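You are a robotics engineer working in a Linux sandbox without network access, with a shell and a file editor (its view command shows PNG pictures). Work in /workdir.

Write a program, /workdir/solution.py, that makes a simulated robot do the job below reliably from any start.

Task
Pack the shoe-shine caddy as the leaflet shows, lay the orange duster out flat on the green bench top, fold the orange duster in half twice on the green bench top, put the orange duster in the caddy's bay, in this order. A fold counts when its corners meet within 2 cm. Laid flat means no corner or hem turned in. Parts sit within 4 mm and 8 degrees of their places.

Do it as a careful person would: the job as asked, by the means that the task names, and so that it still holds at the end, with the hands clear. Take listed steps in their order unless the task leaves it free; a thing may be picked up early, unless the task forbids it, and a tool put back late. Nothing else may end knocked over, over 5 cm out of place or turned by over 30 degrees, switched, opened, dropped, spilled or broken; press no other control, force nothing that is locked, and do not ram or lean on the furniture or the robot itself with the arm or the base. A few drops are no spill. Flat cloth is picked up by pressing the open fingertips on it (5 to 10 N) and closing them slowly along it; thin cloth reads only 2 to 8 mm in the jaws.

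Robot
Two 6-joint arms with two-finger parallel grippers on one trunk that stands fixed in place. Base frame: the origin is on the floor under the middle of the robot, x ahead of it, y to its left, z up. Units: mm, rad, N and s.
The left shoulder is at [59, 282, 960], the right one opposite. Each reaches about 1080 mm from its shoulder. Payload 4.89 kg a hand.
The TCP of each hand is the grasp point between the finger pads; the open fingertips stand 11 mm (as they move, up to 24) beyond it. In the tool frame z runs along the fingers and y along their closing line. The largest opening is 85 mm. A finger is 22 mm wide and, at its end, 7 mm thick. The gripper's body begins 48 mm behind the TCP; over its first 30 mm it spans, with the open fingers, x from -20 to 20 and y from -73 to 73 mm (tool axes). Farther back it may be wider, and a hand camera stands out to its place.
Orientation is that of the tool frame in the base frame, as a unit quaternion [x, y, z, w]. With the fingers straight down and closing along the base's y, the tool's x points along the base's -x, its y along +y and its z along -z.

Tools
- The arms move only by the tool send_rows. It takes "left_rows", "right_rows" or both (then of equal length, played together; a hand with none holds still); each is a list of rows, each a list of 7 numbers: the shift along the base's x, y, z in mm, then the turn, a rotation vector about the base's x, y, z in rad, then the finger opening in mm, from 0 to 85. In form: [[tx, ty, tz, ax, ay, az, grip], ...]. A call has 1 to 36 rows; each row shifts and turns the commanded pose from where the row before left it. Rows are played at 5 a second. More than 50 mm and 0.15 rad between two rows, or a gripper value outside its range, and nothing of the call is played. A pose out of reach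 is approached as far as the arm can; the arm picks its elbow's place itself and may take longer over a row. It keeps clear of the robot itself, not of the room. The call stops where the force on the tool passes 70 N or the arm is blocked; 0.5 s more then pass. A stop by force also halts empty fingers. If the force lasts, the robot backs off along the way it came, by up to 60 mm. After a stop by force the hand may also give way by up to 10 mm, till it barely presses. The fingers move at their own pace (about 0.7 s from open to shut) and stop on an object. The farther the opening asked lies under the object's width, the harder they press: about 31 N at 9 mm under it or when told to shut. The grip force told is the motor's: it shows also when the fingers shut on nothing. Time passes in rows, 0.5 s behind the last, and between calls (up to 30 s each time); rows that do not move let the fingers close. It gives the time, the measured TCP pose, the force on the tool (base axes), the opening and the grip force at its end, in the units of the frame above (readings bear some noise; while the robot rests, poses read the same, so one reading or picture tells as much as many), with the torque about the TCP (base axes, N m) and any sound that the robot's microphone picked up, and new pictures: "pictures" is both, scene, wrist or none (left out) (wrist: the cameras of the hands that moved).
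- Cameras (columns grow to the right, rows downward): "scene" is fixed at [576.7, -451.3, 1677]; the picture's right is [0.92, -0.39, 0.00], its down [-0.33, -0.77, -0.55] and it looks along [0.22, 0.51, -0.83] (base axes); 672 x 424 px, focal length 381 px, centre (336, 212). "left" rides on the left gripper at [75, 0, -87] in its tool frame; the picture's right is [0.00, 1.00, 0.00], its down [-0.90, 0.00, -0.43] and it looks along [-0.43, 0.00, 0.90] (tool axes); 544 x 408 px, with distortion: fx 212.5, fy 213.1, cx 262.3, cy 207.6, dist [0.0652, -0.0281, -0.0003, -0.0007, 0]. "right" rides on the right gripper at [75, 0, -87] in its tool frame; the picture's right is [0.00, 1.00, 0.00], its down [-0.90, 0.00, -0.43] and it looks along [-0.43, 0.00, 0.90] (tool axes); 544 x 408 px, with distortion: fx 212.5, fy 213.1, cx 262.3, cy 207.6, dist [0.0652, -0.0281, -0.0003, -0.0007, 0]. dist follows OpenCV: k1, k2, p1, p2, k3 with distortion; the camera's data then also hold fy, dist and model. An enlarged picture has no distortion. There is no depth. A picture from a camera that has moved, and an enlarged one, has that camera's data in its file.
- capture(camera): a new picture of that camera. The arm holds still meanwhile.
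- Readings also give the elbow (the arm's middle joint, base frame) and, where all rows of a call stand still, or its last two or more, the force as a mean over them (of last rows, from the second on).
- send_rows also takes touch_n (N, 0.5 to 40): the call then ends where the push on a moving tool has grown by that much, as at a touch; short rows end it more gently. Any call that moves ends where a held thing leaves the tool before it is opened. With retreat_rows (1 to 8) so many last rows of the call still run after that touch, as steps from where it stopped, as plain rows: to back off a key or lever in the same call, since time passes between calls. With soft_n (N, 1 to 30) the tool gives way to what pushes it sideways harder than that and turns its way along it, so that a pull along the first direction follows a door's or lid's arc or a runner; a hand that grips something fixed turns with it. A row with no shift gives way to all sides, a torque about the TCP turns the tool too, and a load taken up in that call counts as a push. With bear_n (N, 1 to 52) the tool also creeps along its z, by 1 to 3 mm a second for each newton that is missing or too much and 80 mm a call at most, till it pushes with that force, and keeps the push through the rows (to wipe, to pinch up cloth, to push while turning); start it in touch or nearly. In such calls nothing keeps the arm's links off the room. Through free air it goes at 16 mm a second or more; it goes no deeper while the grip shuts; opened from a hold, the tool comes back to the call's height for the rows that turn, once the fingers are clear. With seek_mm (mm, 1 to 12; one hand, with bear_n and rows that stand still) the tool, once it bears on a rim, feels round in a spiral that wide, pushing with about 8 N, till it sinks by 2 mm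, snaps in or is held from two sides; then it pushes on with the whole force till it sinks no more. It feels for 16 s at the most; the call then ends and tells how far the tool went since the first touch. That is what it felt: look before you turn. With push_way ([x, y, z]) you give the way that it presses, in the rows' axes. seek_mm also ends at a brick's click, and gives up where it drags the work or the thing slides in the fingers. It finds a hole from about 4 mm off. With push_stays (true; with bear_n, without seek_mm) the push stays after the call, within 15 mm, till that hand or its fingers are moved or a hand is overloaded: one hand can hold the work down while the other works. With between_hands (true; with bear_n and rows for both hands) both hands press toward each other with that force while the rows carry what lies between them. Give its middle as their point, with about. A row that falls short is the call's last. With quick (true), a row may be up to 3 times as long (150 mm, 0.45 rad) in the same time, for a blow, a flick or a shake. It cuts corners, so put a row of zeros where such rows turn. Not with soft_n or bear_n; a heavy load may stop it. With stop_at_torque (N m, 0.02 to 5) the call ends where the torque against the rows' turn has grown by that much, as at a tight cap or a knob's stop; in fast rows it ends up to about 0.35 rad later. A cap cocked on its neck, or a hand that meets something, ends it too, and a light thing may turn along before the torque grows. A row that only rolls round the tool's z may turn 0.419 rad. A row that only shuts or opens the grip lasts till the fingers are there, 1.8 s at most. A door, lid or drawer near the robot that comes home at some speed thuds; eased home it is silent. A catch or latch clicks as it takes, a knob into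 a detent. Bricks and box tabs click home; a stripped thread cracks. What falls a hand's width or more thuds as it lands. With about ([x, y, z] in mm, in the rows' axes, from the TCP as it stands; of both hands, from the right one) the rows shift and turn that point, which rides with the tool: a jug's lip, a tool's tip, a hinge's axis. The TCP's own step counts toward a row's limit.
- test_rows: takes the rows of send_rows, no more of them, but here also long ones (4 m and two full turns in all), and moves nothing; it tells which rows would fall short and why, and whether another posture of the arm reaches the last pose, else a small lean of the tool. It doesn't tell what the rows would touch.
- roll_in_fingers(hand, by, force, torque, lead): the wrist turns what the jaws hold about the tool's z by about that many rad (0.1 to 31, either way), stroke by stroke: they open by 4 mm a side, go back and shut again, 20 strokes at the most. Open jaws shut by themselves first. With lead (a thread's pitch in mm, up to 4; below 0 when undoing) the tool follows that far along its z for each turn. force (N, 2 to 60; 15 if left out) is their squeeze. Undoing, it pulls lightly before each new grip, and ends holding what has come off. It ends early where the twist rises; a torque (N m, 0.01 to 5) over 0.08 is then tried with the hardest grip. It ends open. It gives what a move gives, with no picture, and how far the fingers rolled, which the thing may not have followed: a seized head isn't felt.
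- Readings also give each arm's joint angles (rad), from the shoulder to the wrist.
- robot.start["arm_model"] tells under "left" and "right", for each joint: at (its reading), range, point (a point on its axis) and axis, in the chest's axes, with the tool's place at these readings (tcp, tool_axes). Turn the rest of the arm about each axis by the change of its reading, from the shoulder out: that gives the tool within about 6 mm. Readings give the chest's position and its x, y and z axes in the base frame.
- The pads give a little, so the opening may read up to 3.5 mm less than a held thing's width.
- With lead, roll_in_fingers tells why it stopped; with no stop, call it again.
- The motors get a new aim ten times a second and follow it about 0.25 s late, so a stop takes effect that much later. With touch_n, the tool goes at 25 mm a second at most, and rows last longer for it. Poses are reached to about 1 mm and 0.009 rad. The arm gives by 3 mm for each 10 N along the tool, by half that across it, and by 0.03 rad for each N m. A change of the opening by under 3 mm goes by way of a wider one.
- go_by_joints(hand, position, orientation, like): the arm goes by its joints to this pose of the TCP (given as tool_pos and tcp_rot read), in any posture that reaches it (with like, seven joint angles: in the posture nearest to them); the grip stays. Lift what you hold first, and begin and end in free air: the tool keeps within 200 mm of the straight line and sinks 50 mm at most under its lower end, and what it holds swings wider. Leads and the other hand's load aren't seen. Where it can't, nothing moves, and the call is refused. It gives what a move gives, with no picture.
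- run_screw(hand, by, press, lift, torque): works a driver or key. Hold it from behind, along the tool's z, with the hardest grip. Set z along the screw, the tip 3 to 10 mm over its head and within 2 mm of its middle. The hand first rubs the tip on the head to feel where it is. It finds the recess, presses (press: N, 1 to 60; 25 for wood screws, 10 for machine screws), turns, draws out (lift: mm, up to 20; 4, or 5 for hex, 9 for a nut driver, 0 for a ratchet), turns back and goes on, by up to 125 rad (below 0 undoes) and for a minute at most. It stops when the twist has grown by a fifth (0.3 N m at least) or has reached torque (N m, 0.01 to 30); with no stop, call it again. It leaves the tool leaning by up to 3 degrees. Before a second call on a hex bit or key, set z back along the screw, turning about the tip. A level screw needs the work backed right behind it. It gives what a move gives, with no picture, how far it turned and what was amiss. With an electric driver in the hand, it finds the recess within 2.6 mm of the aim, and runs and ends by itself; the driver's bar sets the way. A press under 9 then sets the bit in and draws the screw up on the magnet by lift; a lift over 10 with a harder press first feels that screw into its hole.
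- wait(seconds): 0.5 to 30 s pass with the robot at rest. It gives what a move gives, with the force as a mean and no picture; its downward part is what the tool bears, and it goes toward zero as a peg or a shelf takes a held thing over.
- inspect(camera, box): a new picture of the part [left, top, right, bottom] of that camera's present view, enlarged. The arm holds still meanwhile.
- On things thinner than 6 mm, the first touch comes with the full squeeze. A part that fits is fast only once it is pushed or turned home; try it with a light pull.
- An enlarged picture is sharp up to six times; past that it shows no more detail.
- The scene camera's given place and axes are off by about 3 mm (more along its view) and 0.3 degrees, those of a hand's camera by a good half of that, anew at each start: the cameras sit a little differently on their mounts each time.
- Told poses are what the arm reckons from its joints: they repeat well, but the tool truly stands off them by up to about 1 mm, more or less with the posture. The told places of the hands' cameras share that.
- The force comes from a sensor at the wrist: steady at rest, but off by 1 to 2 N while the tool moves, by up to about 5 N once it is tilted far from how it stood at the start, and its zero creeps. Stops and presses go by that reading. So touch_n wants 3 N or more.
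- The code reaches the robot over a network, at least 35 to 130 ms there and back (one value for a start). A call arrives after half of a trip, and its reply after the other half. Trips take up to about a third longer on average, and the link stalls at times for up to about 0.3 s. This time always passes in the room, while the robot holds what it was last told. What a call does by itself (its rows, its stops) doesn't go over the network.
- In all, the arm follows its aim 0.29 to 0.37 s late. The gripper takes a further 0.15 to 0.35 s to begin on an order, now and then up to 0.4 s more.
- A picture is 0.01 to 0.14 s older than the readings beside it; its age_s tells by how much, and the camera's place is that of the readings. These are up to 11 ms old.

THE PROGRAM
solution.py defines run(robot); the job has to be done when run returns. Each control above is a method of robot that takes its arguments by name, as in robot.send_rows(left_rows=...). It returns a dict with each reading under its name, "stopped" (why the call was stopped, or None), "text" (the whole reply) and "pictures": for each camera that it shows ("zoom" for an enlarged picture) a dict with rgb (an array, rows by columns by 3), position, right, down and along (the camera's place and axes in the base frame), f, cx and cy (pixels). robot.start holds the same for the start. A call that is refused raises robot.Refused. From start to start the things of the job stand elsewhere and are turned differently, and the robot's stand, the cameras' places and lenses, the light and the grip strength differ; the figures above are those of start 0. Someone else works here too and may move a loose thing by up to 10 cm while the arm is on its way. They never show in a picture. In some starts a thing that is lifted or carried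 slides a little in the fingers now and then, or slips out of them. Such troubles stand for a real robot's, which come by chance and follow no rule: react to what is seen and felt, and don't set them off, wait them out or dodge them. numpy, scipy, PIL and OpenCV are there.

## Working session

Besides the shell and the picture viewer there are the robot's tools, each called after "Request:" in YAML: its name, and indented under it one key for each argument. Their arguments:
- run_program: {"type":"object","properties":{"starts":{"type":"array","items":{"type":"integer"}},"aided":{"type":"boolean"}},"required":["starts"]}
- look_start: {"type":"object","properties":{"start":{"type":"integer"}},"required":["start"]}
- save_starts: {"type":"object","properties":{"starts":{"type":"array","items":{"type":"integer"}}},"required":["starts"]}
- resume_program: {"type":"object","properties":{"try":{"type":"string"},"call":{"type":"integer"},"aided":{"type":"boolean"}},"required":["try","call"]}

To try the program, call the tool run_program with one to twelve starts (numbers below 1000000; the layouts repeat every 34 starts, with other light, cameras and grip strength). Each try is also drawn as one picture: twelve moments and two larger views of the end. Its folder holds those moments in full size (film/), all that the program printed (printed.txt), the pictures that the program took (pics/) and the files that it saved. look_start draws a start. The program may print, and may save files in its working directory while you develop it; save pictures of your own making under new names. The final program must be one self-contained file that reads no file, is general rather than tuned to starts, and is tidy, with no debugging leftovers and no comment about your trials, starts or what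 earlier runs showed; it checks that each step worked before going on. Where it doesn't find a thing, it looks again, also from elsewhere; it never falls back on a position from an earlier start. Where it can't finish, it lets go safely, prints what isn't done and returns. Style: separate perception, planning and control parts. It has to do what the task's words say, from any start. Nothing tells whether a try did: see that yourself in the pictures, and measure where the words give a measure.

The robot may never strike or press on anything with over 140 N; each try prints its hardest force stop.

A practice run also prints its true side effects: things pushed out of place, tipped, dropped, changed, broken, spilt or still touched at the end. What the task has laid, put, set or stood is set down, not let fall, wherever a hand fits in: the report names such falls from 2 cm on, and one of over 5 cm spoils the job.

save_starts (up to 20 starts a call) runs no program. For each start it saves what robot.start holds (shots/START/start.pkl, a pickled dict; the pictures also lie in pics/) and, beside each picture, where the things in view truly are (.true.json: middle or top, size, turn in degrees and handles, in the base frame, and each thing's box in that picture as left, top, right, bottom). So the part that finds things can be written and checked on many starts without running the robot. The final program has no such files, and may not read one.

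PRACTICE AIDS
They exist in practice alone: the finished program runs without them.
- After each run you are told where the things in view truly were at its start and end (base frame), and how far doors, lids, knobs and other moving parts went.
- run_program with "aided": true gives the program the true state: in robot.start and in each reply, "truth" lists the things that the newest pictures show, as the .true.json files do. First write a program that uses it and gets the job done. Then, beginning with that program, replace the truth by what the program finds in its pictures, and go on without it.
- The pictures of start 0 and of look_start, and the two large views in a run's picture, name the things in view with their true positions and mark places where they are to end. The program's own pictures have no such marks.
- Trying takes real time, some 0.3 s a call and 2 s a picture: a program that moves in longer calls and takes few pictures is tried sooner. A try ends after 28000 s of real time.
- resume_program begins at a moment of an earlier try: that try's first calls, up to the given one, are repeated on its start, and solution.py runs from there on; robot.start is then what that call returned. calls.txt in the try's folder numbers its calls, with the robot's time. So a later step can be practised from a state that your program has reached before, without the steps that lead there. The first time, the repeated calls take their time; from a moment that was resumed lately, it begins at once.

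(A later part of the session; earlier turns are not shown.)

```bash
cd /workdir; cat src/i_pack.py
```

```text
# ======================================================================================
# The job: packing the caddy
# ======================================================================================

class Packer:
    """Seats the parts in the leaflet's order."""

    TRIES = 9

    def __init__(self, place):
        self.place, self.hands, self.scene = place, place.hands, place.scene
        self.sought = set()  # parts that the last search did not find

    def pack(self):
        place, scene = self.place, self.scene
        read_dots(place.look("right", out_of(scene.caddy, (100, 0, 0)), 330), scene)
        for kind in LEAFLET_ORDER:
            while parts := [part for part in scene.loose if part.kind is kind]:
                self.pack_part(choose_next(place.arms, scene, parts))

    def pack_part(self, part):
        for _ in range(self.TRIES):
            try:
                self.make_trip(part)
            except Trouble as trouble:
                print(f"{part.name}: {trouble}; looking again")
                self.place.let_go()
            if part.packed:
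                return
        raise Trouble(f"the {part.name} is not in its place")

    def locate(self, part):
        """Make sure where the part and its neighbours stand."""
        place, scene = self.place, self.scene
        if part.frame is not None:
            for sight in place.look(place.nearer_hand(part.frame[:2, 3]), part.frame[:2, 3], 340):
                place.check_parts(sight)
        if part.frame is None and part.last is not None:
            place.search(part, [part.last])
        if part.frame is None or not scene.missing <= self.sought:
            note("survey", part, [one.name for one in scene.loose if one.frame is None])
            place.survey()
            self.sought = scene.missing
            note("surveyed", part)
        if part.frame is None:
            place.search(part, [out_of(scene.caddy, at(spot, 0))[:2] for spots in place.SURVEY for spot in spots])
        if part.frame is None:
            raise Trouble("not to be seen")

    def make_trip(self, part):
        self.locate(part)
        part.packed = self.scene.is_seated(part, part.frame)
        if part.packed:
            return
        planner = TransferPlanner(self.place.arms, self.scene, part)
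        trip = planner.plan()
        note("trip", part, trip)
        if trip is None:
            part.lose(part.frame[:2, 3])
            raise Trouble("no way to move it")
        before = part.frame
        origin = self.take(part, trip.pick)
        try:
            self.carry(part, trip.put)
            if not trip.seats:
                self.set_down(part, trip.put)
                part.frame, part.relayed = settled(part.kind, trip.motion @ before), not tilt_of(before)
            elif not self.seat(part, trip.put):
                self.put_back(part, [*itertools.islice(planner.havens(origin.grasp), 6), origin])
        except Trouble as trouble:
            note("trouble", part, trouble)
            if self.holds(origin.grasp):
                self.put_back(part, [origin])
                self.place.refind_caddy(origin.grasp.hand)
            raise

    def put_back(self, part, stands):
        """Set the held part down at the first stand that it can be carried to. It may have slid in the jaws."""
        for stand in stands:
            try:
                self.carry(part, stand)
            except NoWay:
                continue
            break
        self.set_down(part, stand)
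        part.lose(stand.frame[:2, 3])

    def holds(self, grasp):
        return self.hands.holds(grasp.hand) and -4.5 < self.hands.width(grasp.hand) - grasp.width < 2.5

    def take(self, part, stand):
        """Close the jaws on a part; gives the stand as it truly was."""
        hands, hand, kind = self.hands, stand.grasp.hand, part.kind
        self.place.travel(hand, hover(self.place.arms[hand], stand.pose), stand.opening)
        sight = hands.close_up(hand, out_of(part.frame, kind.foot.corners * 1.3))
        frame, found = fit_part([sight], kind, part.frame)
        note("pick", part, frame, found, stand)
        stand = stand.carried_to(frame @ np.linalg.inv(part.frame) @ stand.frame)
        part.lose(out_of(frame, kind.middle))
        if (top_shown(sight, kind, frame) or 0) < 0.8 or found < 0.5:
            raise Trouble("it is not where it was")
        self.place.follow({hand: [stand.pose.at_height(hands.pose(hand).pos[2] - 10)]})
        if hands.move({hand: [stand.pose]}, step=8, touch_n=6) and hands.move({hand: [stand.pose]}, step=4, touch_n=4):
            raise Trouble("the fingers met something on the way down")
        self.settle(hand, stand.pose)
        hands.work_jaws({hand: [0, 0]})
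        note("gripped", part, hand)
        if not self.holds(stand.grasp):
            hands.work_jaws({hand: [stand.opening] * 2})
            raise Trouble("the jaws did not close on it")
        return stand

    def settle(self, hand, pose):
        for _ in range(2):
            if np.linalg.norm(self.hands.pose(hand).pos - pose.pos) > 0.6:
                self.hands.move({hand: [pose]}, rest=1)

    def check_hold(self, part, grasp, behind=0.0):
        if not self.holds(grasp):
            part.lose(self.hands.pose(grasp.hand).pos + behind)
            raise Trouble("it slipped out of the fingers")

    def convey(self, part, grasp, way):
        """Follow a way with the held part. The hand stops a little after a part has left it."""
        start = self.hands.pose(grasp.hand).pos
        try:
            self.place.follow({grasp.hand: way}, step=25, rest=1)
        finally:
            back = start - self.hands.pose(grasp.hand).pos
            self.check_hold(part, grasp, unit(back) * min(np.linalg.norm(back), 40))

    def carry(self, part, stand):
        """Bring the held part over a stand; high over the bench while other parts might stand anywhere."""
        grasp, hand = stand.grasp, stand.grasp.hand
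        obstacles = self.place.obstacles(hand, but=part) + [ANY_PART] * bool(self.scene.missing - {part})
        way = plan_carry(self.place.arms[hand], self.hands.pose(hand), stand.pose, grasp.width, obstacles, grasp.load)
        if way is None:
            raise NoWay("no clear way to carry it")
        self.convey(part, grasp, way)

    def aim(self, part, stand):
        """The pose that brings the part's foot, as the part now sits in the jaws, to a stand."""
        hands, grasp, hand = self.hands, stand.grasp, stand.grasp.hand
        pose = hands.pose(hand)
        sight = hands.close_up(hand, out_of(pose.frame @ grasp.hold, grasp.kind.foot.corners * 1.3))
        hold, found = fit_held(sight, grasp.kind, pose, grasp.hold)
        note("held", part, hold, found, stand)
        return stand.pose.moved(stand.pose.rot @ (grasp.hold - hold)[:3, 3] * (found > 0.5))

    def set_down(self, part, stand):
        hand = stand.grasp.hand
        goal = self.aim(part, stand)
        self.hands.move({hand: [goal.at_height(self.hands.pose(hand).pos[2] - 10), goal.moved(-4 * UP)]}, step=5, touch_n=4)
        self.check_hold(part, stand.grasp)
        self.release(stand)

    def release(self, stand):
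        hand = stand.grasp.hand
        self.hands.work_jaws({hand: [stand.opening] * 2})
        self.place.rise(hand, 70)

    def sight_holes(self, part, grasp):
        """Make sure where the caddy stands, looking past the held part."""
        hands, scene = self.hands, self.scene
        sight = hands.sight(grasp.hand, (62, 0, 462, 300))
        sight.cover(sight.hidden, out_of(hands.pose(grasp.hand).frame @ grasp.hold, part.kind.foot.corners * 1.1))
        caddy, found = fit_caddy(sight, scene)
        note("caddy", part, caddy, found)
        if found < 0.5:
            raise Trouble("the caddy is not where it was")
        scene.caddy = caddy

    def seat(self, part, stand):
        """Put the held part in its hole and let go; tells whether that could be done."""
        hand = stand.grasp.hand
        for _ in range(2):
            self.sight_holes(part, stand.grasp)
            seat = self.scene.seat(part)
            stand = stand.carried_to(seat)
            if self.insert(part, stand, self.aim(part, stand)):
                break
            self.carry(part, stand)
        else:
            return False
        self.release(stand)
        self.check_seat(part, hand)
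        return True

    def check_seat(self, part, hand):
        """See whether a part that has just been let go sits in its hole; if in doubt, from several sides."""
        seat = self.scene.seat(part)
        part.lose(seat[:2, 3])
        sights = [self.hands.close_up(hand, out_of(seat, part.kind.foot.corners * 1.3))]
        frame, found = fit_part(sights, part.kind, seat)
        if found < 0.5:
            frame, found = fit_part(sights + self.place.look_closely(seat[:2, 3]), part.kind, seat)
        part.packed = found > 0.4 and self.scene.is_seated(part, frame)
        note("left", part, hand, frame, found)

    def insert(self, part, stand, goal):
        """Lower the held part into its hole, feeling for it if need be; tells whether it is in."""
        hands, hand = self.hands, stand.grasp.hand
        press = dict(push_way=DOWN, bear_n=5)

        def high():
            self.check_hold(part, stand.grasp)
            return hands.pose(hand).pos[2] - goal.pos[2] > 2.5

        above = goal.moved((CADDY_TOP - CADDY_FLOOR + 5) * UP)
        if hands.move({hand: [above.at_height(hands.pose(hand).pos[2]), above]}, step=8, rest=1, touch_n=8):
            return False
        self.settle(hand, above)
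        stop = hands.move({hand: [goal.moved(-2 * UP * (not stand.tip))]}, step=2, touch_n=6)
        note("down", part, hand, goal, stop)
        if high():
            hands.work_jaws({hand: [0, 0, 0]}, seek_mm=4, **press)
            note("seek", part, hand, goal, None)
        if high() and not part.kind.round:
            for shift in (2.5, -5.0):
                if high():
                    hands.move({hand: [hands.pose(hand).moved(shift * stand.frame[:3, 0])]}, step=1, rest=2, **press)
                    note("slide", part, hand, goal, None)
        return not high()
```

```bash
cd /workdir; cat src/j_cloth.py
```

```text
# ======================================================================================
# The job: the duster
# ======================================================================================

SAME_WAY = np.cos(np.radians(30))  # turned farther than that, one side of the duster can't be told from the next


class ClothHands:
    """What the hands do with cloth: pinch, carry, release, stroke, push and scoop."""

    def __init__(self, place):
        self.place, self.hands, self.arms = place, place.hands, place.arms
        self.misses = dict.fromkeys(HANDS, 0)  # pinches in a row that each hand has lost
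        self.unloaded = {}  # the force on each hand before it last came down

    def press_down(self, openings, force, **options):
        for _ in range(3):
            self.hands.work_jaws({hand: [opening] * 4 for hand, opening in openings.items()},
                                 bear_n=force, push_way=DOWN, **options)
            if min(self.hands.force(hand)[2] for hand in openings) > 0.6 * force:
                break

    def set_on(self, handling):
        """Bring the fingertips down on the cloth, and press."""
        hands, grips = self.hands, handling.grips
        openings = {hand: pinch.opening for hand, pinch in handling.pinches.items()}
        self.place.bring({hand: hover(self.arms[hand], grip) for hand, grip in grips.items()}, max(openings.values()))
        hands.move({hand: [grip.moved(25 * UP)] for hand, grip in grips.items()}, opening=openings, rest=2)
        self.unloaded = {hand: hands.force(hand) for hand in grips}
        hands.move({hand: [grip.moved(3 * UP)] for hand, grip in grips.items()}, step=8, touch_n=10)
        self.press_down(openings, handling.force)

    def slide_jaws(self, handling, last, step):
        """Change the openings while pressing down. The inner fingertips stay where they are."""
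        count = 1 + int(min(abs(pinch.opening - last) for pinch in handling.pinches.values()) / step)
        rows = {}
        for hand, pinch in handling.pinches.items():
            widths = np.linspace(pinch.opening, last, count)
            rows[hand] = np.array([[*pinch.inward * (a - b) / 2, fingertip(b) - fingertip(a),
                                    *left_of(pinch.inward) * (pinch.roll(a) - pinch.roll(b)), 0, b]
                                   for a, b in zip(widths, widths[1:])])
        self.hands.send(rows, bear_n=handling.force, push_way=DOWN)

    def take(self, handling):
        """Press the open fingertips on the cloth and close them along it."""
        hands, grips = self.hands, handling.grips
        note("plan", None, handling)
        self.set_on(handling)
        self.slide_jaws(handling, 9.0, 3.3)
        hands.work_jaws({hand: [0] for hand in grips})
        for _ in range(3):
            if min(hands.squeeze(hand) for hand in grips) < 12:
                hands.send({hand: np.tile([0, 0, 0.4, 0, 0, 0, 0], (4, 1)) for hand in grips})
        note("pinched", None, handling)
        self.check_hold(grips)

    def push(self, handling):
        """Set the open fingers down beside the cloth, just clear of the bench, and lead them along their path."""
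        ((hand, grip),) = handling.grips.items()
        self.place.travel(hand, hover(self.arms[hand], grip), handling.pinches[hand].opening)
        self.place.follow({hand: [grip.moved(25 * UP)]})
        self.place.follow({hand: [grip]}, step=8, touch_n=6)
        self.place.follow(handling.paths, step=12, rest=1)

    def scoop_up(self, scoop):
        """Slip a finger under the overhanging corner, and bring the other one down on it."""
        hands, hand = self.hands, scoop.hand
        above, beside, *beneath = scoop.approach
        self.place.travel(hand, above, scoop.WIDE)
        self.place.follow({hand: [beside]}, step=25, rest=1)
        if hands.move({hand: beneath}, step=10, touch_n=8):
            hands.move({hand: [beneath[0], beside, above]}, step=25)
            raise Trouble("the finger does not get past the bench's edge")
        widths = np.linspace(scoop.WIDE, 8, 10)
        rows = [[*scoop.pose(b).pos - scoop.pose(a).pos, 0, 0, 0, b] for a, b in zip(widths, widths[1:])]
        hands.send({hand: np.array(rows)})
        hands.work_jaws({hand: [0]})
        note("scooped", None, scoop)
        self.check_hold([hand])

    def weigh(self, handling):
        """Lift a little, and let go again if more than cloth hangs from the jaws."""
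        hands, (hand,) = self.hands, handling.grips
        low = hands.pose(hand)
        hands.move({hand: [low.moved(12 * UP)]}, step=6, rest=3)
        note("weighed", None, hands.force(hand) - self.unloaded[hand])
        if np.linalg.norm(hands.force(hand) - self.unloaded[hand]) > 3.5:
            hands.move({hand: [low.moved(2 * UP)]}, step=5)
            hands.work_jaws({hand: [40, 40]})
            raise Trouble("the jaws caught something else with it")

    def stroke(self, handling):
        if handling:
            self.set_on(handling)
            self.slide_jaws(handling, STROKE_TO, 6.0)
            self.draw_back(handling.grips)

    def stroke_on(self, rims, outward, z=CLOTH_Z):
        """Stroke out what the hands have just let go."""
        self.stroke(plan_strokes(self.arms, self.place.scene, rims, outward, {hand: self.hands.pose(hand) for hand in rims}, z))

    def stroke_out(self, rim, outward, depth, z=CLOTH_Z):
        """Stroke out a flap that falls short of a point of the rim by so much."""
        for back in (0,) if depth < 27 else (min(2 * depth - 45, 35), 0):
            near = {hand: self.hands.pose(hand) for hand in HANDS}
            self.stroke(plan_stroke(self.arms, self.place.scene, rim - back * outward, outward, z, near))

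    def check_hold(self, hands):
        empty = [hand for hand in hands if not self.hands.holds(hand)]
        for hand in empty:
            self.misses[hand] += 1
        if empty:
            raise Trouble("it is not in the jaws")

    def carry(self, paths, step=35):
        try:
            self.place.follow(paths, step=step, rest=2)
        finally:
            self.check_hold(paths)

    def draw_back(self, hands):
        """Draw the fingers back along themselves."""
        poses = {hand: self.hands.pose(hand) for hand in hands}
        self.hands.move({hand: [pose.moved(-50 * pose.rot[:, 2])] for hand, pose in poses.items()}, step=17)

    def release(self, hands):
        self.hands.work_jaws({hand: [27, 27] for hand in hands})
        self.draw_back(hands)

    def unpinch(self, handling):
        """Open the jaws as they were closed, so that the ruck between them lies down again, and lift them."""
        hands, rows = self.hands, {}
        for hand, pinch in handling.pinches.items():
            inward = turn2(hands.pose(hand).yaw - handling.grips[hand].yaw) @ pinch.inward
            rows[hand] = np.array([[*-inward * pinch.opening / 8, 0, 0, 0, 0, share * pinch.opening]
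                                   for share in (0.3, 0.55, 0.8, 1.05)])
        hands.send(rows)
        hands.move({hand: [hands.pose(hand).moved(30 * UP)] for hand in rows}, step=15)
        for hand in rows:
            self.place.rise(hand, 60)

    def let_go(self, site):
        """Set down whatever the jaws still hold, and lift the hands clear."""
        hands = self.hands
        if holding := [hand for hand in HANDS if hands.holds(hand)]:
            hand = max(holding, key=hands.width)
            hands.work_jaws({other(hand): [40, 40]})
            if hands.pose(hand).pos[2] > BENCH_Z + 70:
                self.place.rise(other(hand), 60)
                self.place.park(other(hand))
                hands.move({hand: plan_lowering(self.arms, self.place.scene, site, hand, hands.pose(hand))}, step=35, rest=2)
        hands.work_jaws({hand: [40, 40] for hand in HANDS})
        for hand in HANDS:
            if hands.pose(hand).pos[2] < BENCH_Z + 100:
                self.place.rise(hand, 80)


class Folder:
    """Lays the duster flat, folds it twice and puts it in the bay."""

    TIME_ALLOWED = 4300.0  # on the robot's clock; till then, what does not come out well is done over

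    def __init__(self, place):
        self.place, self.hands, self.scene, self.arms = place, place.hands, place.scene, place.arms
        self.cloth = ClothHands(place)
        self.expected = out_of(self.scene.caddy, (-30, 290, 0))[:2]
        self.site = None

    @property
    def slack(self):
        """The folds are judged with a margin, which is given up as the time runs out."""
        return 5.0 * (self.hands.clock / self.TIME_ALLOWED) ** 3

    def look(self, thickness=2.0):
        """Find the duster, first where it should be."""
        spots = [self.expected] + [out_of(self.scene.caddy, (x, y, 0))[:2] for x, y in
                                   ((-30, 290), (-30, -290), (-60, 0), (-30, 560), (220, 400), (-30, -480), (220, -380))]
        for spot in spots:
            for distance in (420, 490):
                hand = self.place.nearer_hand(spot)
                aim = spot + 0.1 * distance * unit(self.arms[hand].base[:2] - spot)
                sights = self.place.look(hand, aim, distance) or self.place.look(other(hand), aim, distance)
                duster = find_duster(sights[0], self.scene, self.scene.floor_at(spot) + thickness) if sights else None
                if duster is None:
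                    break
                self.scene.bench = find_front_edge(sights[0], self.scene)
                self.expected = spot = duster.middle
                if duster.whole or distance > 420:
                    note("seen", None, duster)
                    return duster
        raise Trouble("the duster is not to be seen")

    def recover(self, trouble):
        print(f"duster: {trouble}; looking again")
        self.cloth.let_go(self.site)

    def stretch(self, yaws, station):
        """Draw the hands apart till the cloth between them is taut; gives their span then."""
        hands, site = self.hands, self.site
        across = at(left_of(heading(site.yaw)), 0)

        def span():
            return (tip_of(hands.pose("left")) - tip_of(hands.pose("right"))) @ across

        def pull():
            return (hands.force("right") - hands.force("left")) @ across / 2

        slack = pull()
        for _ in range(6):
            paths = site.paths(self.arms, yaws, min(span() + 90, 375), [station])
            if span() > 370 or not paths_are_clear(self.arms, self.scene, paths, 0):
                break
            hands.move(paths, step=2.5, touch_n=3)
            hands.work_jaws({hand: [0, 0, 0] for hand in HANDS})
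            self.cloth.check_hold(HANDS)
            if pull() - slack > 1.5:
                return span() - (pull() - slack - 1.0) / 0.6
        return span()

    def spread(self, handling):
        site, cloth = self.site, self.cloth
        cloth.take(handling)
        cloth.carry({hand: path[:1 - len(site.DRAW)] for hand, path in handling.paths.items()})
        self.expected, cloth.misses = site.middle, dict.fromkeys(HANDS, 0)
        yaws = {hand: path[-1].yaw for hand, path in handling.paths.items()}
        span = self.stretch(yaws, site.DRAW[0])
        draws = (site.paths(self.arms, yaws, width, site.DRAW) for width in np.arange(span, 90, -20))
        planned = {hand: path[-len(site.DRAW):] for hand, path in handling.paths.items()}
        cloth.carry(next((paths for paths in draws if paths_are_clear(self.arms, self.scene, paths, 30)), planned))
        outward = -heading(site.yaw)
        rims = {hand: tip_of(self.hands.pose(hand))[:2] + 42 * outward for hand in HANDS}
        cloth.release(HANDS)
        if span > 200:
            cloth.stroke_on(rims, outward)

    def draw_out(self, pinches):
        """Take the duster up by the first of some pinches that is within reach, and draw it out over the site."""
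        handling = next(filter(None, (plan_move(self.arms, self.scene, self.site, pinch) for pinch in pinches)), None)
        if handling is None:
            raise Trouble("it can't be taken up")
        self.cloth.take(handling)
        self.cloth.weigh(handling)
        self.cloth.carry(handling.paths)
        self.cloth.unpinch(handling)
        self.expected = self.site.middle

    def move_over(self, duster):
        """Draw the duster out by some spot of its edge."""
        if not self.scene.side_of(duster.middle):
            self.place.check_caddy(self.place.nearer_hand(duster.middle))
        self.draw_out(edge_pinches(self.scene, duster, self.place.chance))

    def shake_out(self, duster, loose):
        """Undo both folds: draw the duster out by its top corner, at the tip toward `loose`."""
        self.draw_out(top_pinches(self.scene, duster.tip_toward(loose), duster.middle))

    def smooth_out(self, duster, any_flaw):
        """Stroke out the hems and corners that are turned in on top, as the near ones always are, or else any.
        What is tucked under comes on top when the duster is turned over."""
        for _ in range(2):
            flaws = [flaw for flaw in duster.flaws if flaw.depth > FLAT] if FLAT < duster.turned_in < 30 else []
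            if not flaws or not all(any_flaw or flaw.way @ heading(self.site.yaw) < -0.3 or duster.flap_shows(flaw)
                                    for flaw in flaws if flaw.depth > max(flaw.depth for flaw in flaws) - 1):
                break
            flaw = max(flaws, key=lambda flaw: flaw.depth - 4 * flaw.way @ heading(self.site.yaw))
            note("flaw", None, flaw, self.site)
            for rim, depth in flaw.spots:
                if depth > 0.7 * FLAT:
                    self.cloth.stroke_out(rim, flaw.way, depth)
            duster = self.look()
        return duster

    def flatten(self):
        """Spread and stroke the duster till it lies flat; gives the plan of its first fold."""
        best, stale, opened = 0.0, 0, 0
        for count in itertools.count():
            if self.hands.clock > self.TIME_ALLOWED:
                raise Trouble("the time for the duster is up")
            duster = self.look()
            self.site = self.site or find_site(self.arms, self.scene, duster.middle)
            if self.site is None:
                raise Trouble("there is no room to lay the duster out")
            try:
                duster = self.smooth_out(duster, opened > 1)
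                flat = duster.turned_in <= FLAT + np.clip(count / 2 - 4, 0, 5) and self.scene.on_bench(duster.outline, 0).all()
                if flat and (fold := plan_first_fold(self.arms, self.scene, self.site, duster)):
                    return fold
                best, stale = (duster.share, 0) if duster.share > min(best + 0.03, 0.85) else (best, stale + 1)
                opened = (opened + 1) * duster.open
                spreads = plan_spreads(self.arms, self.scene, self.site, duster, self.cloth.misses, opened % 3 == 2)
                spreads = list(itertools.islice(spreads, 1 + (stale == 2)))
                if spreads and stale < 4 and not duster.compact:
                    self.spread(spreads[-1])
                else:
                    best = 0.0
                    self.move_over(duster)
            except Trouble as trouble:
                self.recover(trouble)

    def neaten(self, way, length, thickness):
        """Stroke out what is turned back at the side that has just been folded a way.
        Gives the duster then, and whether that side lies smooth."""
        for last in (False, False, True):
            duster = self.look(thickness)
            note("neaten", None, duster, way, length, self)
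            rims, outward = duster.lanes(way)
            if duster.misfit(length, DUSTER_SIDE / 2) > 25 or outward @ way < SAME_WAY:
                return duster, False
            curls = [duster.curl(rim, outward) for rim in rims]
            if max(curls) < 14 or last:
                return duster, max(curls) < 20
            for rim, curl in zip(rims, curls):
                if curl >= 14:
                    self.cloth.stroke_out(rim, outward, curl, BENCH_Z + thickness)

    def fold_once(self, fold):
        self.cloth.take(fold)
        self.cloth.carry(fold.paths, step=25)
        self.cloth.release(HANDS)
        self.cloth.stroke_on({hand: pinch.edge + DUSTER_SIDE * pinch.inward for hand, pinch in fold.pinches.items()}, fold.way, CLOTH_Z + 1)
        self.expected = self.expected + DUSTER_SIDE / 4 * fold.way

    def take_both_layers(self, spine):
        """Check the first fold, and pinch the halved duster at an end; gives the plan that turns that end over."""
        for _ in range(3):
            duster, smooth = self.neaten(-spine, DUSTER_SIDE, 4)
            if not (smooth and duster.is_halved(-spine, self.slack)):
                if unfolding := plan_unfolding(self.arms, self.scene, self.site, duster, spine):
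                    self.spread(unfolding)
                raise Trouble("its corners do not meet after the first fold")
            fold = next(plan_second_folds(self.arms, self.scene, duster, spine), None)
            if fold is None:
                raise Trouble("the second fold is out of reach")
            self.cloth.take(fold)
            ((hand, pinch),) = fold.pinches.items()
            if self.hands.width(hand) > BOTH_LAYERS:
                return fold
            self.cloth.unpinch(fold)
            self.cloth.stroke_on({hand: pinch.edge}, -fold.way, CLOTH_Z + 1)
        raise Trouble("the jaws do not get both layers")

    def fold_again(self, spine):
        """Fold the halved duster across its spine; gives the packet that it is then."""
        fold = self.take_both_layers(spine)
        self.cloth.carry(fold.paths, step=25)
        note("laid", None, fold)
        self.cloth.release(fold.paths)
        note("turned", None, fold, spine)
        self.expected = self.expected + DUSTER_SIDE / 4 * fold.way
        along = left_of(fold.way) * np.sign(left_of(fold.way) @ spine)
        duster, smooth = self.neaten(fold.way, DUSTER_SIDE / 2, 8)
        if not (smooth and duster.is_quartered(fold.way - along, self.slack)):
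            self.shake_out(duster, fold.way - along)
            raise Trouble("its corners do not meet after the second fold")
        return duster.as_packet(np.array([along, -fold.way]))

    def push_to_edge(self, packet):
        """Push the packet till its loose corner overhangs the bench; gives it, and the plan that stows it from there."""
        for _ in range(4):
            push = plan_next_push(self.arms, self.scene, packet)
            if push is None:
                break
            self.cloth.push(push.handling(self.arms, self.scene))
            self.expected = push.result.middle
            duster = self.look(6)
            packet = duster.as_packet(push.result.folds)
            note("pushed", None, duster, packet, push)
            if duster.misfit(DUSTER_SIDE / 2, DUSTER_SIDE / 2) > 35 or max(duster.box[0]) > DUSTER_SIDE / 2 + 16:
                raise Trouble("it has come unfolded")
            if packet.inward @ push.result.inward < SAME_WAY:
                raise Trouble("it has turned under the push")
            if plan := plan_stow(self.arms, self.scene, packet):
                return packet, *plan
        raise Trouble("there is no way to the bay")

    def stow(self, packet):
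        """Take the packet off the bench's edge, and lay it in the bay."""
        self.place.check_caddy(self.place.nearer_hand(self.scene.caddy[:2, 3]))
        packet, scoop, path = self.push_to_edge(packet)
        self.cloth.scoop_up(scoop)
        self.cloth.carry({scoop.hand: path}, step=25)
        note("drawn", None, scoop)
        self.cloth.release([scoop.hand])
        self.expected = out_of(self.scene.caddy, at(BAY.middle, 0))[:2]
        duster = self.look(8)
        note("stowed", None, scoop, path, duster, self)
        loose = -turn2(path[-1].yaw - scoop.yaw) @ packet.inward
        if not (duster.lies_in_bay(self.scene.caddy) and duster.is_quartered(loose, self.slack + 1)):
            raise Trouble("it does not lie folded in the bay")

    def finish(self):
        while True:
            fold = self.flatten()
            note("flat")
            try:
                self.fold_once(fold)
                self.stow(self.fold_again(-fold.way))
                return
            except Trouble as trouble:
                self.recover(trouble)
```

```bash
cd /workdir; cat src/f_cloth_plan.py
```

```text
# ======================================================================================
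# Planning: the duster
# ======================================================================================

SIDES = {"left": 1.0, "right": -1.0}
CLOTH_Z = BENCH_Z + 2
ROLL_TILL = 24.0
BOTH_LAYERS = 3.85  # the least that the jaws read on a ruck of the halved duster


def fingers_at(arm, point, yaw, width=0.0, lean=(0.0, 0.0), level=False):
    """The pose with the fingertips at a point, leant outward no more than the reach asks for; or None.
    With level, it leans only so that both fingertips stay equally high."""
    outward = unit((point - arm.base)[:2])
    way = heading(yaw) * np.sign(heading(yaw) @ outward) if level else outward
    for extra in np.arange(0, 0.62 if level else 1.1, 0.05):
        pose = Pose(np.zeros(3), yaw, lean + extra * way)
        low_corner = FINGER_HALF * abs(pose.rot[2, 0]) * UP
        pose = pose.moved(point + low_corner - fingertip(width) * pose.rot[:, 2])
        if arm.reaches(pose) and arm.solve(pose)[0][2] > 0.42:
            return pose
    return None


def tip_of(pose, width=0.0):
    return pose.pos + fingertip(width) * pose.rot[:, 2]


def paths_are_clear(arms, scene, paths, width, margin=4.0):
    """Whether hands that go through their poses in step keep clear of each other and of the things."""
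    if any(pose is None for path in paths.values() for pose in path):
        return False
    fixed = [(frame, piece) for frame, piece in scene.things() + scene.room() + TRUNK if piece not in (BENCH_TOP, BAY)]
    for poses in zip(*paths.values()):
        poses = dict(zip(paths, poses))
        for hand, pose in poses.items():
            second = arms[other(hand)]
            pieces = arm_pieces(second, poses.get(other(hand)) or parked_pose(second, scene))
            crowded = np.linalg.norm((pose.pos - second.base)[:2]) < 315
            if crowded or clearance(arms[hand], pose, width, fixed + pieces) < margin:
                return False
    return True


def leaning_cost(paths):
    return sum(max(pose.lean @ pose.lean for pose in path) for path in paths.values())


@dataclass(frozen=True, eq=False)
class Pinch:
    """A hold on the duster: the jaws close along `inward`, from a hem or fold at `edge` into the cloth."""
    edge: np.ndarray
    inward: np.ndarray
    opening: float = 36.0
    outside: float = 0.0  # how far beyond the edge the outer pad comes down
    force: float = 7.0
    step: float = 0.0  # how much lower the outer fingertip has to be, to touch the bench beside a stack
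    z: float = CLOTH_Z

    def roll(self, opening):
        return self.step / (max(opening, ROLL_TILL) + 7)

    @property
    def taken(self):
        """The length of cloth that ends up between the pads."""
        return self.opening - self.outside

    def poses(self, arm):
        """The poses that set the open fingertips on it, the camera on one side or the other."""
        point = at(self.edge + (self.opening / 2 - self.outside) * self.inward, self.z)
        yaws = (wound(arm, Pose(point, angle_of(self.inward) + turn)).yaw for turn in (np.pi / 2, -np.pi / 2))
        poses = (fingers_at(arm, point, yaw, self.opening, self.roll(self.opening) * self.inward, True) for yaw in yaws)
        return [pose for pose in poses if pose and hover(arm, pose)]


@dataclass
class Handling:
    """One hand or two pinch the duster and take it along their paths."""
    pinches: dict
    grips: dict
    paths: dict
    cost: float

    @property
    def force(self):
        return max(pinch.force for pinch in self.pinches.values())

    @property
    def way(self):
        return next(iter(self.pinches.values())).inward

    @property
    def turn(self):
        hand = next(iter(self.grips))
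        return self.paths[hand][-1].yaw - self.grips[hand].yaw


def by_ease(plans):
    return sorted(filter(None, plans), key=lambda plan: plan.cost)


def easiest(plans):
    return next(iter(by_ease(plans)), None)


def best_handling(arms, scene, pinches, paths_for, width=0.0, near=None):
    """The easiest way to take these pinches along paths_for(grips), or None. It may be told where the hands are."""
    handlings = []
    for poses in itertools.product(*(pinch.poses(arms[hand]) for hand, pinch in pinches.items())):
        grips = dict(zip(pinches, poses))
        paths = paths_for(grips)
        whole = {hand: [hover(arms[hand], grips[hand]), grips[hand], *paths[hand]] for hand in grips}
        if paths_are_clear(arms, scene, whole, max(width, *(pinch.opening for pinch in pinches.values()))):
            cost = sum(6 * grips[hand].lean @ grips[hand].lean + max(strain(arms[hand], pose) for pose in path) / 8
                       + (near[hand].turn_to(grips[hand]) + np.linalg.norm(near[hand].pos - grips[hand].pos) / 300 if near else 0)
                       for hand, path in whole.items())
            handlings.append(Handling(pinches, grips, paths, cost + leaning_cost(paths)))
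    return easiest(handlings)


@dataclass(frozen=True, eq=False)
class Site:
    """A free square of the bench, on which the duster is drawn out."""
    middle: np.ndarray
    yaw: float

    # Where the fingertips pass as they draw it toward the robot: ahead of the middle, and over the bench.
    # They sink slowly while the lower hem lands, so that it trails and is not tucked under.
    DRAW = ((210, 285), (200, 255), (120, 215), (35, 172), (-35, 95), (-95, 14))

    def point(self, ahead, left, height):
        return at(self.middle + turn2(self.yaw) @ (ahead, left), BENCH_Z + height)

    def paths(self, arms, yaws, span, stations):
        """Each hand's poses through some stations, the two a span apart."""
        return {hand: [fingers_at(arms[hand], self.point(ahead, SIDES[hand] * span / 2, height), yaw)
                       for ahead, height in stations] for hand, yaw in yaws.items()}


def find_site(arms, scene, near):
    """The best site on which both hands can do the whole work, rather on the side of `near`; or None."""
    half = DUSTER_SIDE / 2
    rim = Prism(half, half, 0, 0).rim(0)[:, :2]
    rim = np.linspace(rim, np.roll(rim, 1, 0), 7).reshape(-1, 2)
    roomy = []
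    for middle in Grid(scene.bench + (half + 13, half), scene.bench + BENCH_SIZE - half, 25.0).points(0)[..., :2].reshape(-1, 2):
        for yaw in (-0.5, -0.25, 0.0, 0.25, 0.5) if abs(middle[1]) < 560 and 400 < middle[0] < 900 else ():
            points = middle + rim @ turn2(yaw).T
            if scene.on_bench(points, 32).all():
                points = np.c_[points, np.full(len(points), BENCH_Z + 10)]
                room = min(piece.distance(into(frame, points)).min() for frame, piece in scene.things())
                if room > 35:
                    roomy.append((Site(middle, yaw), room))

    def cost(site, room):
        far = max(np.linalg.norm((site.point(half, SIDES[hand] * half, 0) - arms[hand].base)[:2]) for hand in HANDS)
        close = min(np.linalg.norm((site.point(-half, y, 0) - arm.base)[:2]) for arm in arms.values() for y in (-half, 0, half))
        from_edge = min(site.point(-half, y, 0)[0] for y in (-half, half)) - scene.bench[0]
        across = scene.side_of(site.middle) != scene.side_of(near)
        return ((max(far - 830, 0) / 100) ** 2 + (max(355 - close, 0) / 50) ** 2 + (max(90 - room, 0) / 50) ** 2
                + (max(65 - from_edge, 0) / 35) ** 2 + 1.5 * across + site.yaw ** 2)

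    def workable(site):
        yaws = {hand: site.yaw - SIDES[hand] * np.pi / 2 for hand in HANDS}
        corners = {hand: site.point(half + 18, SIDES[hand] * half, 0)[:2] for hand in HANDS}
        return (all(Pinch(corner, unit(site.middle - corner)).poses(arms[hand]) for hand, corner in corners.items())
                and paths_are_clear(arms, scene, site.paths(arms, yaws, DUSTER_SIDE, site.DRAW), 40, 15))

    def leads_on(site):
        return plan_first_fold(arms, scene, site, Duster.oblong(site.middle, heading(site.yaw), DUSTER_SIDE, DUSTER_SIDE))

    by_side = {}
    for site, _ in sorted(roomy, key=lambda one: cost(*one)):
        by_side.setdefault(scene.side_of(site.middle), []).append(site)
    queues = [filter(workable, sites) for sites in by_side.values()]
    return next((site for queue in 5 * queues for site in itertools.islice(queue, 3) if leads_on(site)), None)


def corner_pinches(corner, toward):
    """Pinches at a corner, the best first, each with the way of the hem that leads from it toward a point."""
    if corner.before @ corner.after > 0.5 or corner.score < 0.15:
        along = left_of(corner.inward) * np.sign(left_of(corner.inward) @ (toward - corner.tip))
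        return [(Pinch(corner.tip, corner.inward, opening), along) for opening in (44.0, 54.0)]
    hems = [turn2(turn) @ corner.inward for turn in (np.pi / 4, -np.pi / 4)]
    inward, along = sorted(hems, key=lambda hem: hem @ (toward - corner.tip))
    pinches = (Pinch(corner.tip + ALONG_HEM * along, inward), Pinch(corner.tip, corner.inward, 44.0),
               Pinch(corner.tip + ALONG_HEM * inward, along))
    return [(pinch, along) for pinch in pinches]


def plan_spread(arms, scene, site, pinches, hems):
    """Lift the duster by two pinches till it hangs over the site, and draw it out there.
    The hems that lead from them are turned to face each other."""
    def paths_for(grips):
        tips = {hand: pinch.edge + (pinch.taken - 4) * pinch.inward for hand, pinch in pinches.items()}
        middle, line = (tips["left"] + tips["right"]) / 2, tips["left"] - tips["right"]
        turn = wrap(site.yaw + np.pi / 2 - angle_of(line))
        turns = {hand: turn + wrap(angle_of(line) - angle_of(-SIDES[hand] * hems[hand])) for hand in HANDS}
        goal = site.point(site.DRAW[0][0], 0, 0)[:2]
        lift = {hand: [fingers_at(arms[hand], at(middle + share * (goal - middle) + SIDES[hand] * turn2(share * turn) @ line / 2,
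                                                 BENCH_Z + height), grips[hand].yaw + share * turns[hand])
                       for share, height in ((0, 60), (0.1, 200), (0.3, 290), (0.55, 300), (0.8, 300))] for hand in HANDS}
        draw = site.paths(arms, {hand: grips[hand].yaw + turns[hand] for hand in HANDS}, np.linalg.norm(line), site.DRAW)
        return {hand: lift[hand] + draw[hand] for hand in HANDS}

    return best_handling(arms, scene, pinches, paths_for)


def plan_spread_by_corners(arms, scene, site, left, right, misses):
    """A hand that has missed a corner tries another pinch."""
    pinches, hems = {}, {}
    for hand, corner, second in (("left", left, right), ("right", right, left)):
        within_reach = [one for one in corner_pinches(corner, second.tip) if one[0].poses(arms[hand])]
        if not within_reach:
            return None
        pinches[hand], hems[hand] = within_reach[misses[hand] % len(within_reach)]
    return plan_spread(arms, scene, site, pinches, hems)


def plan_unfolding(arms, scene, site, duster, spine):
    """Spread the halved duster by its top corners. Both pads come down on the top layer, and so leave the other."""
    hems = {hand: -SIDES[hand] * left_of(spine) for hand in HANDS}
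    pinches = {hand: Pinch(duster.tip_toward(-spine - hem) + (ALONG_HEM + 5) * hem, spine, outside=-12.0, force=6.0, z=CLOTH_Z + 1)
               for hand, hem in hems.items()}
    return plan_spread(arms, scene, site, pinches, hems)


def pair_promise(duster, a, b):
    """How likely two tips are to be the ends of one hem, and to leave the duster flat when spread."""
    distance = np.linalg.norm(a.tip - b.tip)
    if distance < 95:
        return 0.0
    ends = [np.linalg.norm(duster.outline - corner.tip, axis=1).argmin() for corner in (a, b)]
    around = abs(wrap(ends[0] - ends[1], len(duster.outline)))
    one_hem = abs(around - DUSTER_SIDE) < 25 and distance > 0.85 * around
    return ((0.06 + a.score) * (0.06 + b.score) * min(distance / 180, 1.0)
            * (3.0 if one_hem else 0.05 if distance > DUSTER_SIDE + 15 else 1.0))


def plan_spreads(arms, scene, site, duster, misses, sideways):
    """Two-handed spreads that can be done, the most promising first. The far corners are liked best:
    they trailed in the last spread, and to draw the duster out by them turns it over.
    Taken sideways instead, it lands on another hem."""
    def promise(a, b):
        trailing = np.clip(((a.tip + b.tip) / 2 - duster.middle) @ heading(site.yaw) / 130, -1, 1)
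        liking = 8.0 ** -abs(trailing) if sideways else (8.0 if duster.open else 2.0) ** trailing
        return pair_promise(duster, a, b) * (1 + 0.4 * unit(a.tip - b.tip) @ across) * liking

    across = left_of(heading(site.yaw))
    pairs = [(a, b) for a, b in itertools.permutations(duster.corners[:8], 2)
             if unit(a.tip - b.tip) @ across > -0.3 and promise(a, b) > 0]
    pairs.sort(key=lambda pair: -promise(*pair))
    beside = scene.side_of(duster.middle) == scene.side_of(site.middle)
    return filter(None, (plan_spread_by_corners(arms, scene, site, *pair, misses) for pair in pairs[:24] if beside))


def top_pinches(scene, tip, middle):
    """Pinches near a tip of the stacked duster. Both pads come down on the top layer, and so leave the others."""
    inward = unit(middle - tip)
    return [Pinch(tip + depth * inward, turn2(turn) @ inward, force=6.0, z=scene.floor_at(tip) + 5)
            for depth, turn in ((24, 0), (28, 0.8), (28, -0.8), (50, 0), (50, 1.5), (75, 0))]


def edge_pinches(scene, duster, chance):
    """Pinches at spots of the duster's edge, later farther in. Those on a compact one take its top layer alone."""
    outline = duster.outline
    for tried, i in enumerate(chance.integers(len(outline), size=40)):
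        inward = left_of(unit(outline[(i + 12) % len(outline)] - outline[i - 12]))
        edge = outline[i] + 1.5 * max(tried - 10, 0) * inward
        floor = scene.floor_at(edge)
        yield Pinch(edge, inward, outside=-14.0, z=floor + 5) if duster.compact else Pinch(edge, inward, 50.0, z=floor + 2)


def plan_move(arms, scene, site, pinch):
    """Take the duster up with one hand and draw it out over the site, passing over the bay if need be.
    Drawn across the site's near half, it lies best for both hands."""
    def handling(hand, start, end):
        points = [at(pinch.edge, BENCH_Z + 80), at(pinch.edge, BENCH_Z + 330)]
        sides = scene.side_of(pinch.edge), scene.side_of(site.middle)
        if sides[0] != sides[1]:
            points += [out_of(scene.caddy, (-120, 190 * side, 400)) for side in (sides[0], 0, sides[1])]
        points += [site.point(*np.add(start, share * np.subtract(end, start)), height)
                   for share, height in ((0, 370), (0.3, 230), (0.62, 110), (1, 14))]
        pans = np.array([angle_of(point - arms[hand].base) for point in points])
        return best_handling(arms, scene, {hand: pinch}, lambda grips: {
            hand: [fingers_at(arms[hand], point, grips[hand].yaw + pan) for point, pan in zip(points, pans - pans[0])]})

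    inner = -np.sign(site.middle[1])
    draws = [((-20, -100 * inner), (-60, 100 * inner))] + [((70, y * inner), (-110, y * inner)) for y in (70, 0, -70)]
    return next(filter(None, (easiest(handling(hand, *draw) for hand in HANDS) for draw in draws)), None)


def plan_lowering(arms, scene, site, hand, start):
    """Poses that lay down what hangs from a hand: on the site if it can, else close by, else none."""
    tip = tip_of(start)
    inward = unit((arms[hand].base - tip)[:2])
    goals = [site.point(-60, aside * SIDES[hand], 0) for aside in (0, 70, 130)] + [tip[:2] + 60 * inward, tip]
    paths = ([fingers_at(arms[hand], at(xy, z), start.yaw) for xy, z in
              (((tip[:2] + goal[:2]) / 2, tip[2]), (goal, BENCH_Z + 70), (goal, scene.floor_at(goal) + 14))] for goal in goals)
    return next((path for path in paths if paths_are_clear(arms, scene, {hand: path}, 40)), [start])


STROKE_FROM, STROKE_TO = 12.0, 84.0  # the openings with which a stroke begins and ends


def plan_strokes(arms, scene, rims, outward, near=None, z=CLOTH_Z):
    """Each hand holds the duster down with one fingertip while the other, just clear of it,
    strokes what is curled up or turned in out to a point of the rim; or None."""
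    pinches = {hand: Pinch(rim, -outward, STROKE_FROM, STROKE_FROM - STROKE_TO, force=6.0, step=-2.0, z=z)
               for hand, rim in rims.items()}
    shift = at((STROKE_TO - STROKE_FROM) / 2 * outward, fingertip(STROKE_TO) - fingertip(STROKE_FROM))
    return best_handling(arms, scene, pinches, lambda grips: {hand: [grip.moved(shift)] for hand, grip in grips.items()},
                         STROKE_TO, near)


def plan_stroke(arms, scene, rim, outward, z=CLOTH_Z, near=None):
    """One stroke by either hand, aslant if need be; or None."""
    plans = (easiest(plan_strokes(arms, scene, {hand: rim}, turn2(slant) @ outward, near, z) for hand in HANDS)
             for slant in (0, 0.4, -0.4, 0.8, -0.8))
    return next(filter(None, plans), None)


@dataclass(frozen=True)
class Arch:
    """The way of the fingers that turn a hem over."""
    height: float  # as a share of a half circle's
    clear: float  # how high over the bench they end
    short: float  # by how much they stop short, as the hem unrolls
    pitch: float = 0.0  # how far they pitch over with it


FIRST_FOLD, SECOND_FOLD = Arch(0.8, 10.0, 12.0), Arch(0.85, 12.0, -3.0, 0.8)


def plan_turn(arms, scene, pinches, length, arch):
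    """Turn the pinched hem over like a page, to lie so far from where it is; or None."""
    def path(hand, grip):
        pinch = pinches[hand]
        radius = length / 2 - pinch.taken
        for share in np.linspace(0, 1, 9)[1:]:
            ahead = length / 2 - radius * np.cos(np.pi * share) - arch.short * share
            height = arch.clear * share + arch.height * radius * np.sin(np.pi * share)
            yield fingers_at(arms[hand], at(pinch.edge + ahead * pinch.inward, CLOTH_Z + height), grip.yaw,
                             lean=-arch.pitch * share * pinch.inward)

    fold = best_handling(arms, scene, pinches, lambda grips: {hand: list(path(hand, grip)) for hand, grip in grips.items()})
    if fold:
        fold.cost += sum(10 * max(arch.pitch + path[-1].lean @ fold.way, 0) for path in fold.paths.values())
    return fold


def plan_first_fold(arms, scene, site, duster):
    """Both hands take the far corners over to the near ones, if that leaves the rest within reach; or None."""
    far = np.argmax(duster.side_middles @ heading(site.yaw))
    right, left, *near = np.roll(duster.tips, -far, 0)
    along, way = unit(left - right), unit(sum(near) - left - right)
    pinches = {"left": Pinch(left - ALONG_HEM * along, way), "right": Pinch(right + ALONG_HEM * along, way)}
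    fold = plan_turn(arms, scene, pinches, DUSTER_SIDE, FIRST_FOLD)
    halved = Duster.oblong(duster.middle + DUSTER_SIDE / 4 * way, way, DUSTER_SIDE / 2, DUSTER_SIDE)
    return fold if fold and any(plan_second_folds(arms, scene, halved, -way)) else None


def plan_second_folds(arms, scene, duster, spine):
    """One hand takes both layers at a short end and turns it over.
    Gives the ways to do so that leave the bay within reach; first that with the new fold toward the caddy."""
    def handling(hand, start, end):
        pinch = Pinch(start + 12 * spine, unit(end - start), 48.0, outside=5.0, force=14.0, step=2.0)
        return plan_turn(arms, scene, {hand: pinch}, np.linalg.norm(end - start), SECOND_FOLD)

    def leads_on(fold):
        along = left_of(fold.way) * np.sign(left_of(fold.way) @ spine)
        return plan_next_push(arms, scene, Packet(duster.middle + DUSTER_SIDE / 4 * fold.way, np.array([along, -fold.way])))

    ends = sorted(duster.side_middles[int(duster.sides[1] < duster.sides[0])::2], key=lambda end: abs(into(scene.caddy, at(end, 0))[1]))
    folds = (easiest(handling(hand, *pair) for hand in HANDS) for pair in (ends, ends[::-1]))
    return filter(leads_on, filter(None, folds))


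GRIP_DEPTH = 40.0  # how far in from its tip the fingers take a corner that overhangs the bench
OVERHANG = 42.0


@dataclass(frozen=True, eq=False)
class Scoop:
    """A flat hold on a corner that overhangs the bench: one finger goes under it, the other comes down on it."""
    hand: str
    point: np.ndarray  # where the lower fingertip stays as the jaws shut
    yaw: float
    lean: np.ndarray

    WIDE = 85.0

    def pose(self, width, back=0.0, height=0.0):
        pose = Pose(at(self.point - back * unit(self.lean), BENCH_Z + 8 + height), self.yaw, self.lean)
        return pose.moved(pose.rot @ (0, np.sign(pose.rot[2, 1]) * width / 2, -fingertip(width)))

    @property
    def approach(self):
        """The open hand's poses: above, beside and beneath the corner, and lifting it."""
        deep = -46 - 25 / np.tan(np.linalg.norm(self.lean))
        return [self.pose(self.WIDE, back, height) for back, height in ((60, 50), (60, deep), (0, deep), (0, 0))]


def plan_scoops(arms, scene, packet):
    """The flat holds on the loose corner that are within reach, the best first."""
    slab = (frame_at(at(scene.bench, BENCH_Z)), Prism.box((0, FAR), (-FAR, FAR), (-FAR, 0)))
    tip, inward = packet.corners[0], packet.inward
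    for aslant, lean, hand, side in itertools.product((0, -0.3, 0.3), (1.35, 1.2), HANDS, (1, -1)):
        arm, way = arms[hand], turn2(aslant) @ inward
        yaw = wound(arm, Pose(at(tip - 200 * way, 0), angle_of(way) + side * np.pi / 2)).yaw
        point = np.minimum(tip + GRIP_DEPTH * inward, (scene.bench[0] - 4 - FINGER_HALF * abs(way[1]), np.inf))
        scoop = Scoop(hand, point, yaw, lean * way)
        if (inward[0] > 0.5 and (point - tip) @ inward > 0.75 * GRIP_DEPTH
                and all(clearance(arm, pose, scoop.WIDE, [slab, *TRUNK]) > 1 and strain(arm, pose) < 3 for pose in scoop.approach)
                and paths_are_clear(arms, scene, {hand: scoop.approach}, scoop.WIDE, 10)):
            yield scoop


def plan_stow(arms, scene, packet):
    """Take the packet by its loose corner, which overhangs the bench.
    Gives that hold, and the poses that carry it to the bay and draw it out there, square to the walls; or None."""
    inward, hanging = packet.inward, DUSTER_SIDE / np.sqrt(2) - GRIP_DEPTH

    def path(scoop, turn, low):
        arm, lean = arms[scoop.hand], 0.8 * unit(scoop.lean)
        end = out_of(scene.caddy, at(BAY.middle, 0))[:2] + turn2(turn) @ (scoop.point - packet.middle)
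        draw = [at(end + 0.9 * min(height - low, hanging) * turn2(turn) @ inward, BENCH_Z + CADDY_FLOOR + height)
                for height in (hanging + 75, hanging + 9, hanging / 2, low)]
        spokes = np.linspace(scoop.point + 0.6 * hanging * inward, draw[0][:2], 5)[[0, 0, 1, 2, 3]] - arm.base[:2]
        swing = [at(arm.base[:2] + max(np.linalg.norm(spoke), radius) * unit(spoke), z)
                 for spoke, radius, z in zip(spokes, (330, 350, 420, 450, 450), [BENCH_Z + 0.9 * hanging] + 4 * [draw[0][2]])]
        points = [at(scoop.point + 8 * inward, BENCH_Z + 40), *swing, *draw]
        return [fingers_at(arm, point, scoop.yaw + share * turn, lean=turn2(share * turn) @ lean)
                for point, share in zip(points, (0, 0, 0, 0.3, 0.6, 0.9, 1, 1, 1, 1))]

    turns = sorted(wrap(yaw_of(scene.caddy) + np.arange(4) * np.pi / 2 - angle_of(packet.folds[0])), key=abs)
    scoops = list(itertools.islice(plan_scoops(arms, scene, packet), 4))
    plans = ((scoop, path(scoop, turn, low)) for turn in turns for scoop in scoops for low in (34, 39))
    return next(((scoop, poses) for scoop, poses in plans if paths_are_clear(arms, scene, {scoop.hand: poses}, 27)
                 and max(strain(arms[scoop.hand], pose) for pose in poses) < 3), None)


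@dataclass
class Push:
    """Two open fingers behind one of its folds turn the packet about its middle and shift it."""
    packet: Packet
    behind: np.ndarray
    turn: float
    shift: np.ndarray

    OPENING = 80.0
    GIVE = 8.0  # how far the fold gives before the packet follows

    @property
    def result(self):
        return self.packet.moved(self.turn, self.shift)

    @property
    def askew(self):
        """How far from between the fingers the push has to bear, for the packet to follow them."""
        slips = wrap(angle_of(self.shift) - angle_of(-self.behind) - np.array([0, self.turn]))
        twist = 0.15 * DUSTER_SIDE ** 2 / 4 * self.turn / (1 + np.linalg.norm(self.shift))
        return (np.abs(DUSTER_SIDE / 4 * np.sin(slips) + twist) / np.maximum(np.cos(slips), 0.01)).max()

    def handling(self, arms, scene):
        """The easiest way to do it, or None."""
        def point(share, back):
            return (self.packet.middle + share * self.shift
                    + (DUSTER_SIDE / 4 + FINGER_HALF + back) * turn2(share * self.turn) @ self.behind)

        def paths_for(grips):
            stations = [(share, -self.GIVE, 0) for share in np.linspace(0, 1, 7)] + [(1, 15, 0), (1, 20, 50)]
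            return {hand: [fingers_at(arms[hand], at(point(share, back), CLOTH_Z + height), grip.yaw + share * self.turn,
                                      self.OPENING, level=True) for share, back, height in stations]
                    for hand, grip in grips.items()}

        pinch = Pinch(point(0, 16), left_of(self.behind), self.OPENING, self.OPENING / 2)
        return easiest(best_handling(arms, scene, {hand: pinch}, paths_for) for hand in HANDS)


def stows_well(arms, scene, packet):
    """Whether the packet can be stowed from there, even if it ends a little off."""
    outward = -packet.folds[1, 1]
    errors = ((0.2, -30), (0, -30), (0, 0), (-0.15, 15), (0, 25))
    return all(plan_stow(arms, scene, packet.moved(outward * turn, (0, outward * aside))) for turn, aside in errors)


def plan_last_push(arms, scene, packet):
    """A push that leaves the loose corner overhanging the bench's front edge, ready to be stowed; or None.
    That corner leads, as a whole side that overhung would draw the packet off."""
    spine, pushes = packet.folds[0], []
    for lead, aside in itertools.product((0.5, 0.35, 0.2), np.arange(-150, 151, 25)):
        turn = wrap(lead * np.sign(cross2(*packet.folds[::-1])) - angle_of(spine))
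        push = Push(packet, spine, turn, np.array([scene.bench[0] - OVERHANG - packet.moved(turn, 0).corners[0, 0], aside]))
        if push.askew < 32 and scene.on_bench(push.result.corners + (OVERHANG + 60, 0), 20).all():
            pushes.append((max(push.askew, 15) - 45 * lead + abs(aside) / 25, push))
    return next((push for _, push in sorted(pushes, key=lambda one: one[0])
                 if stows_well(arms, scene, push.result) and push.handling(arms, scene)), None)


def plan_next_push(arms, scene, packet):
    """The last push, or else one along the bench's edge or one that turns the packet,
    after which the last one can be done or is not needed; or None."""
    if last := plan_last_push(arms, scene, packet):
        return last
    spine, side = packet.folds
    turns = -np.sign(angle_of(spine)) * np.array([0.25, 0.45])
    pushes = [Push(packet, side, 0.0, -length * side) for length in (60, 120, 180, 240)]
    pushes += [Push(packet, spine, turn, -170 * abs(turn) * turn2(0.75 * turn) @ spine) for turn in turns]
    for push in pushes:
        short = push.result.moved(0, 15 * push.behind)
        if (scene.on_bench(push.result.corners, -10).all() and (plan_stow(arms, scene, short) or plan_last_push(arms, scene, short))
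                and push.handling(arms, scene)):
            return push
    return None
```

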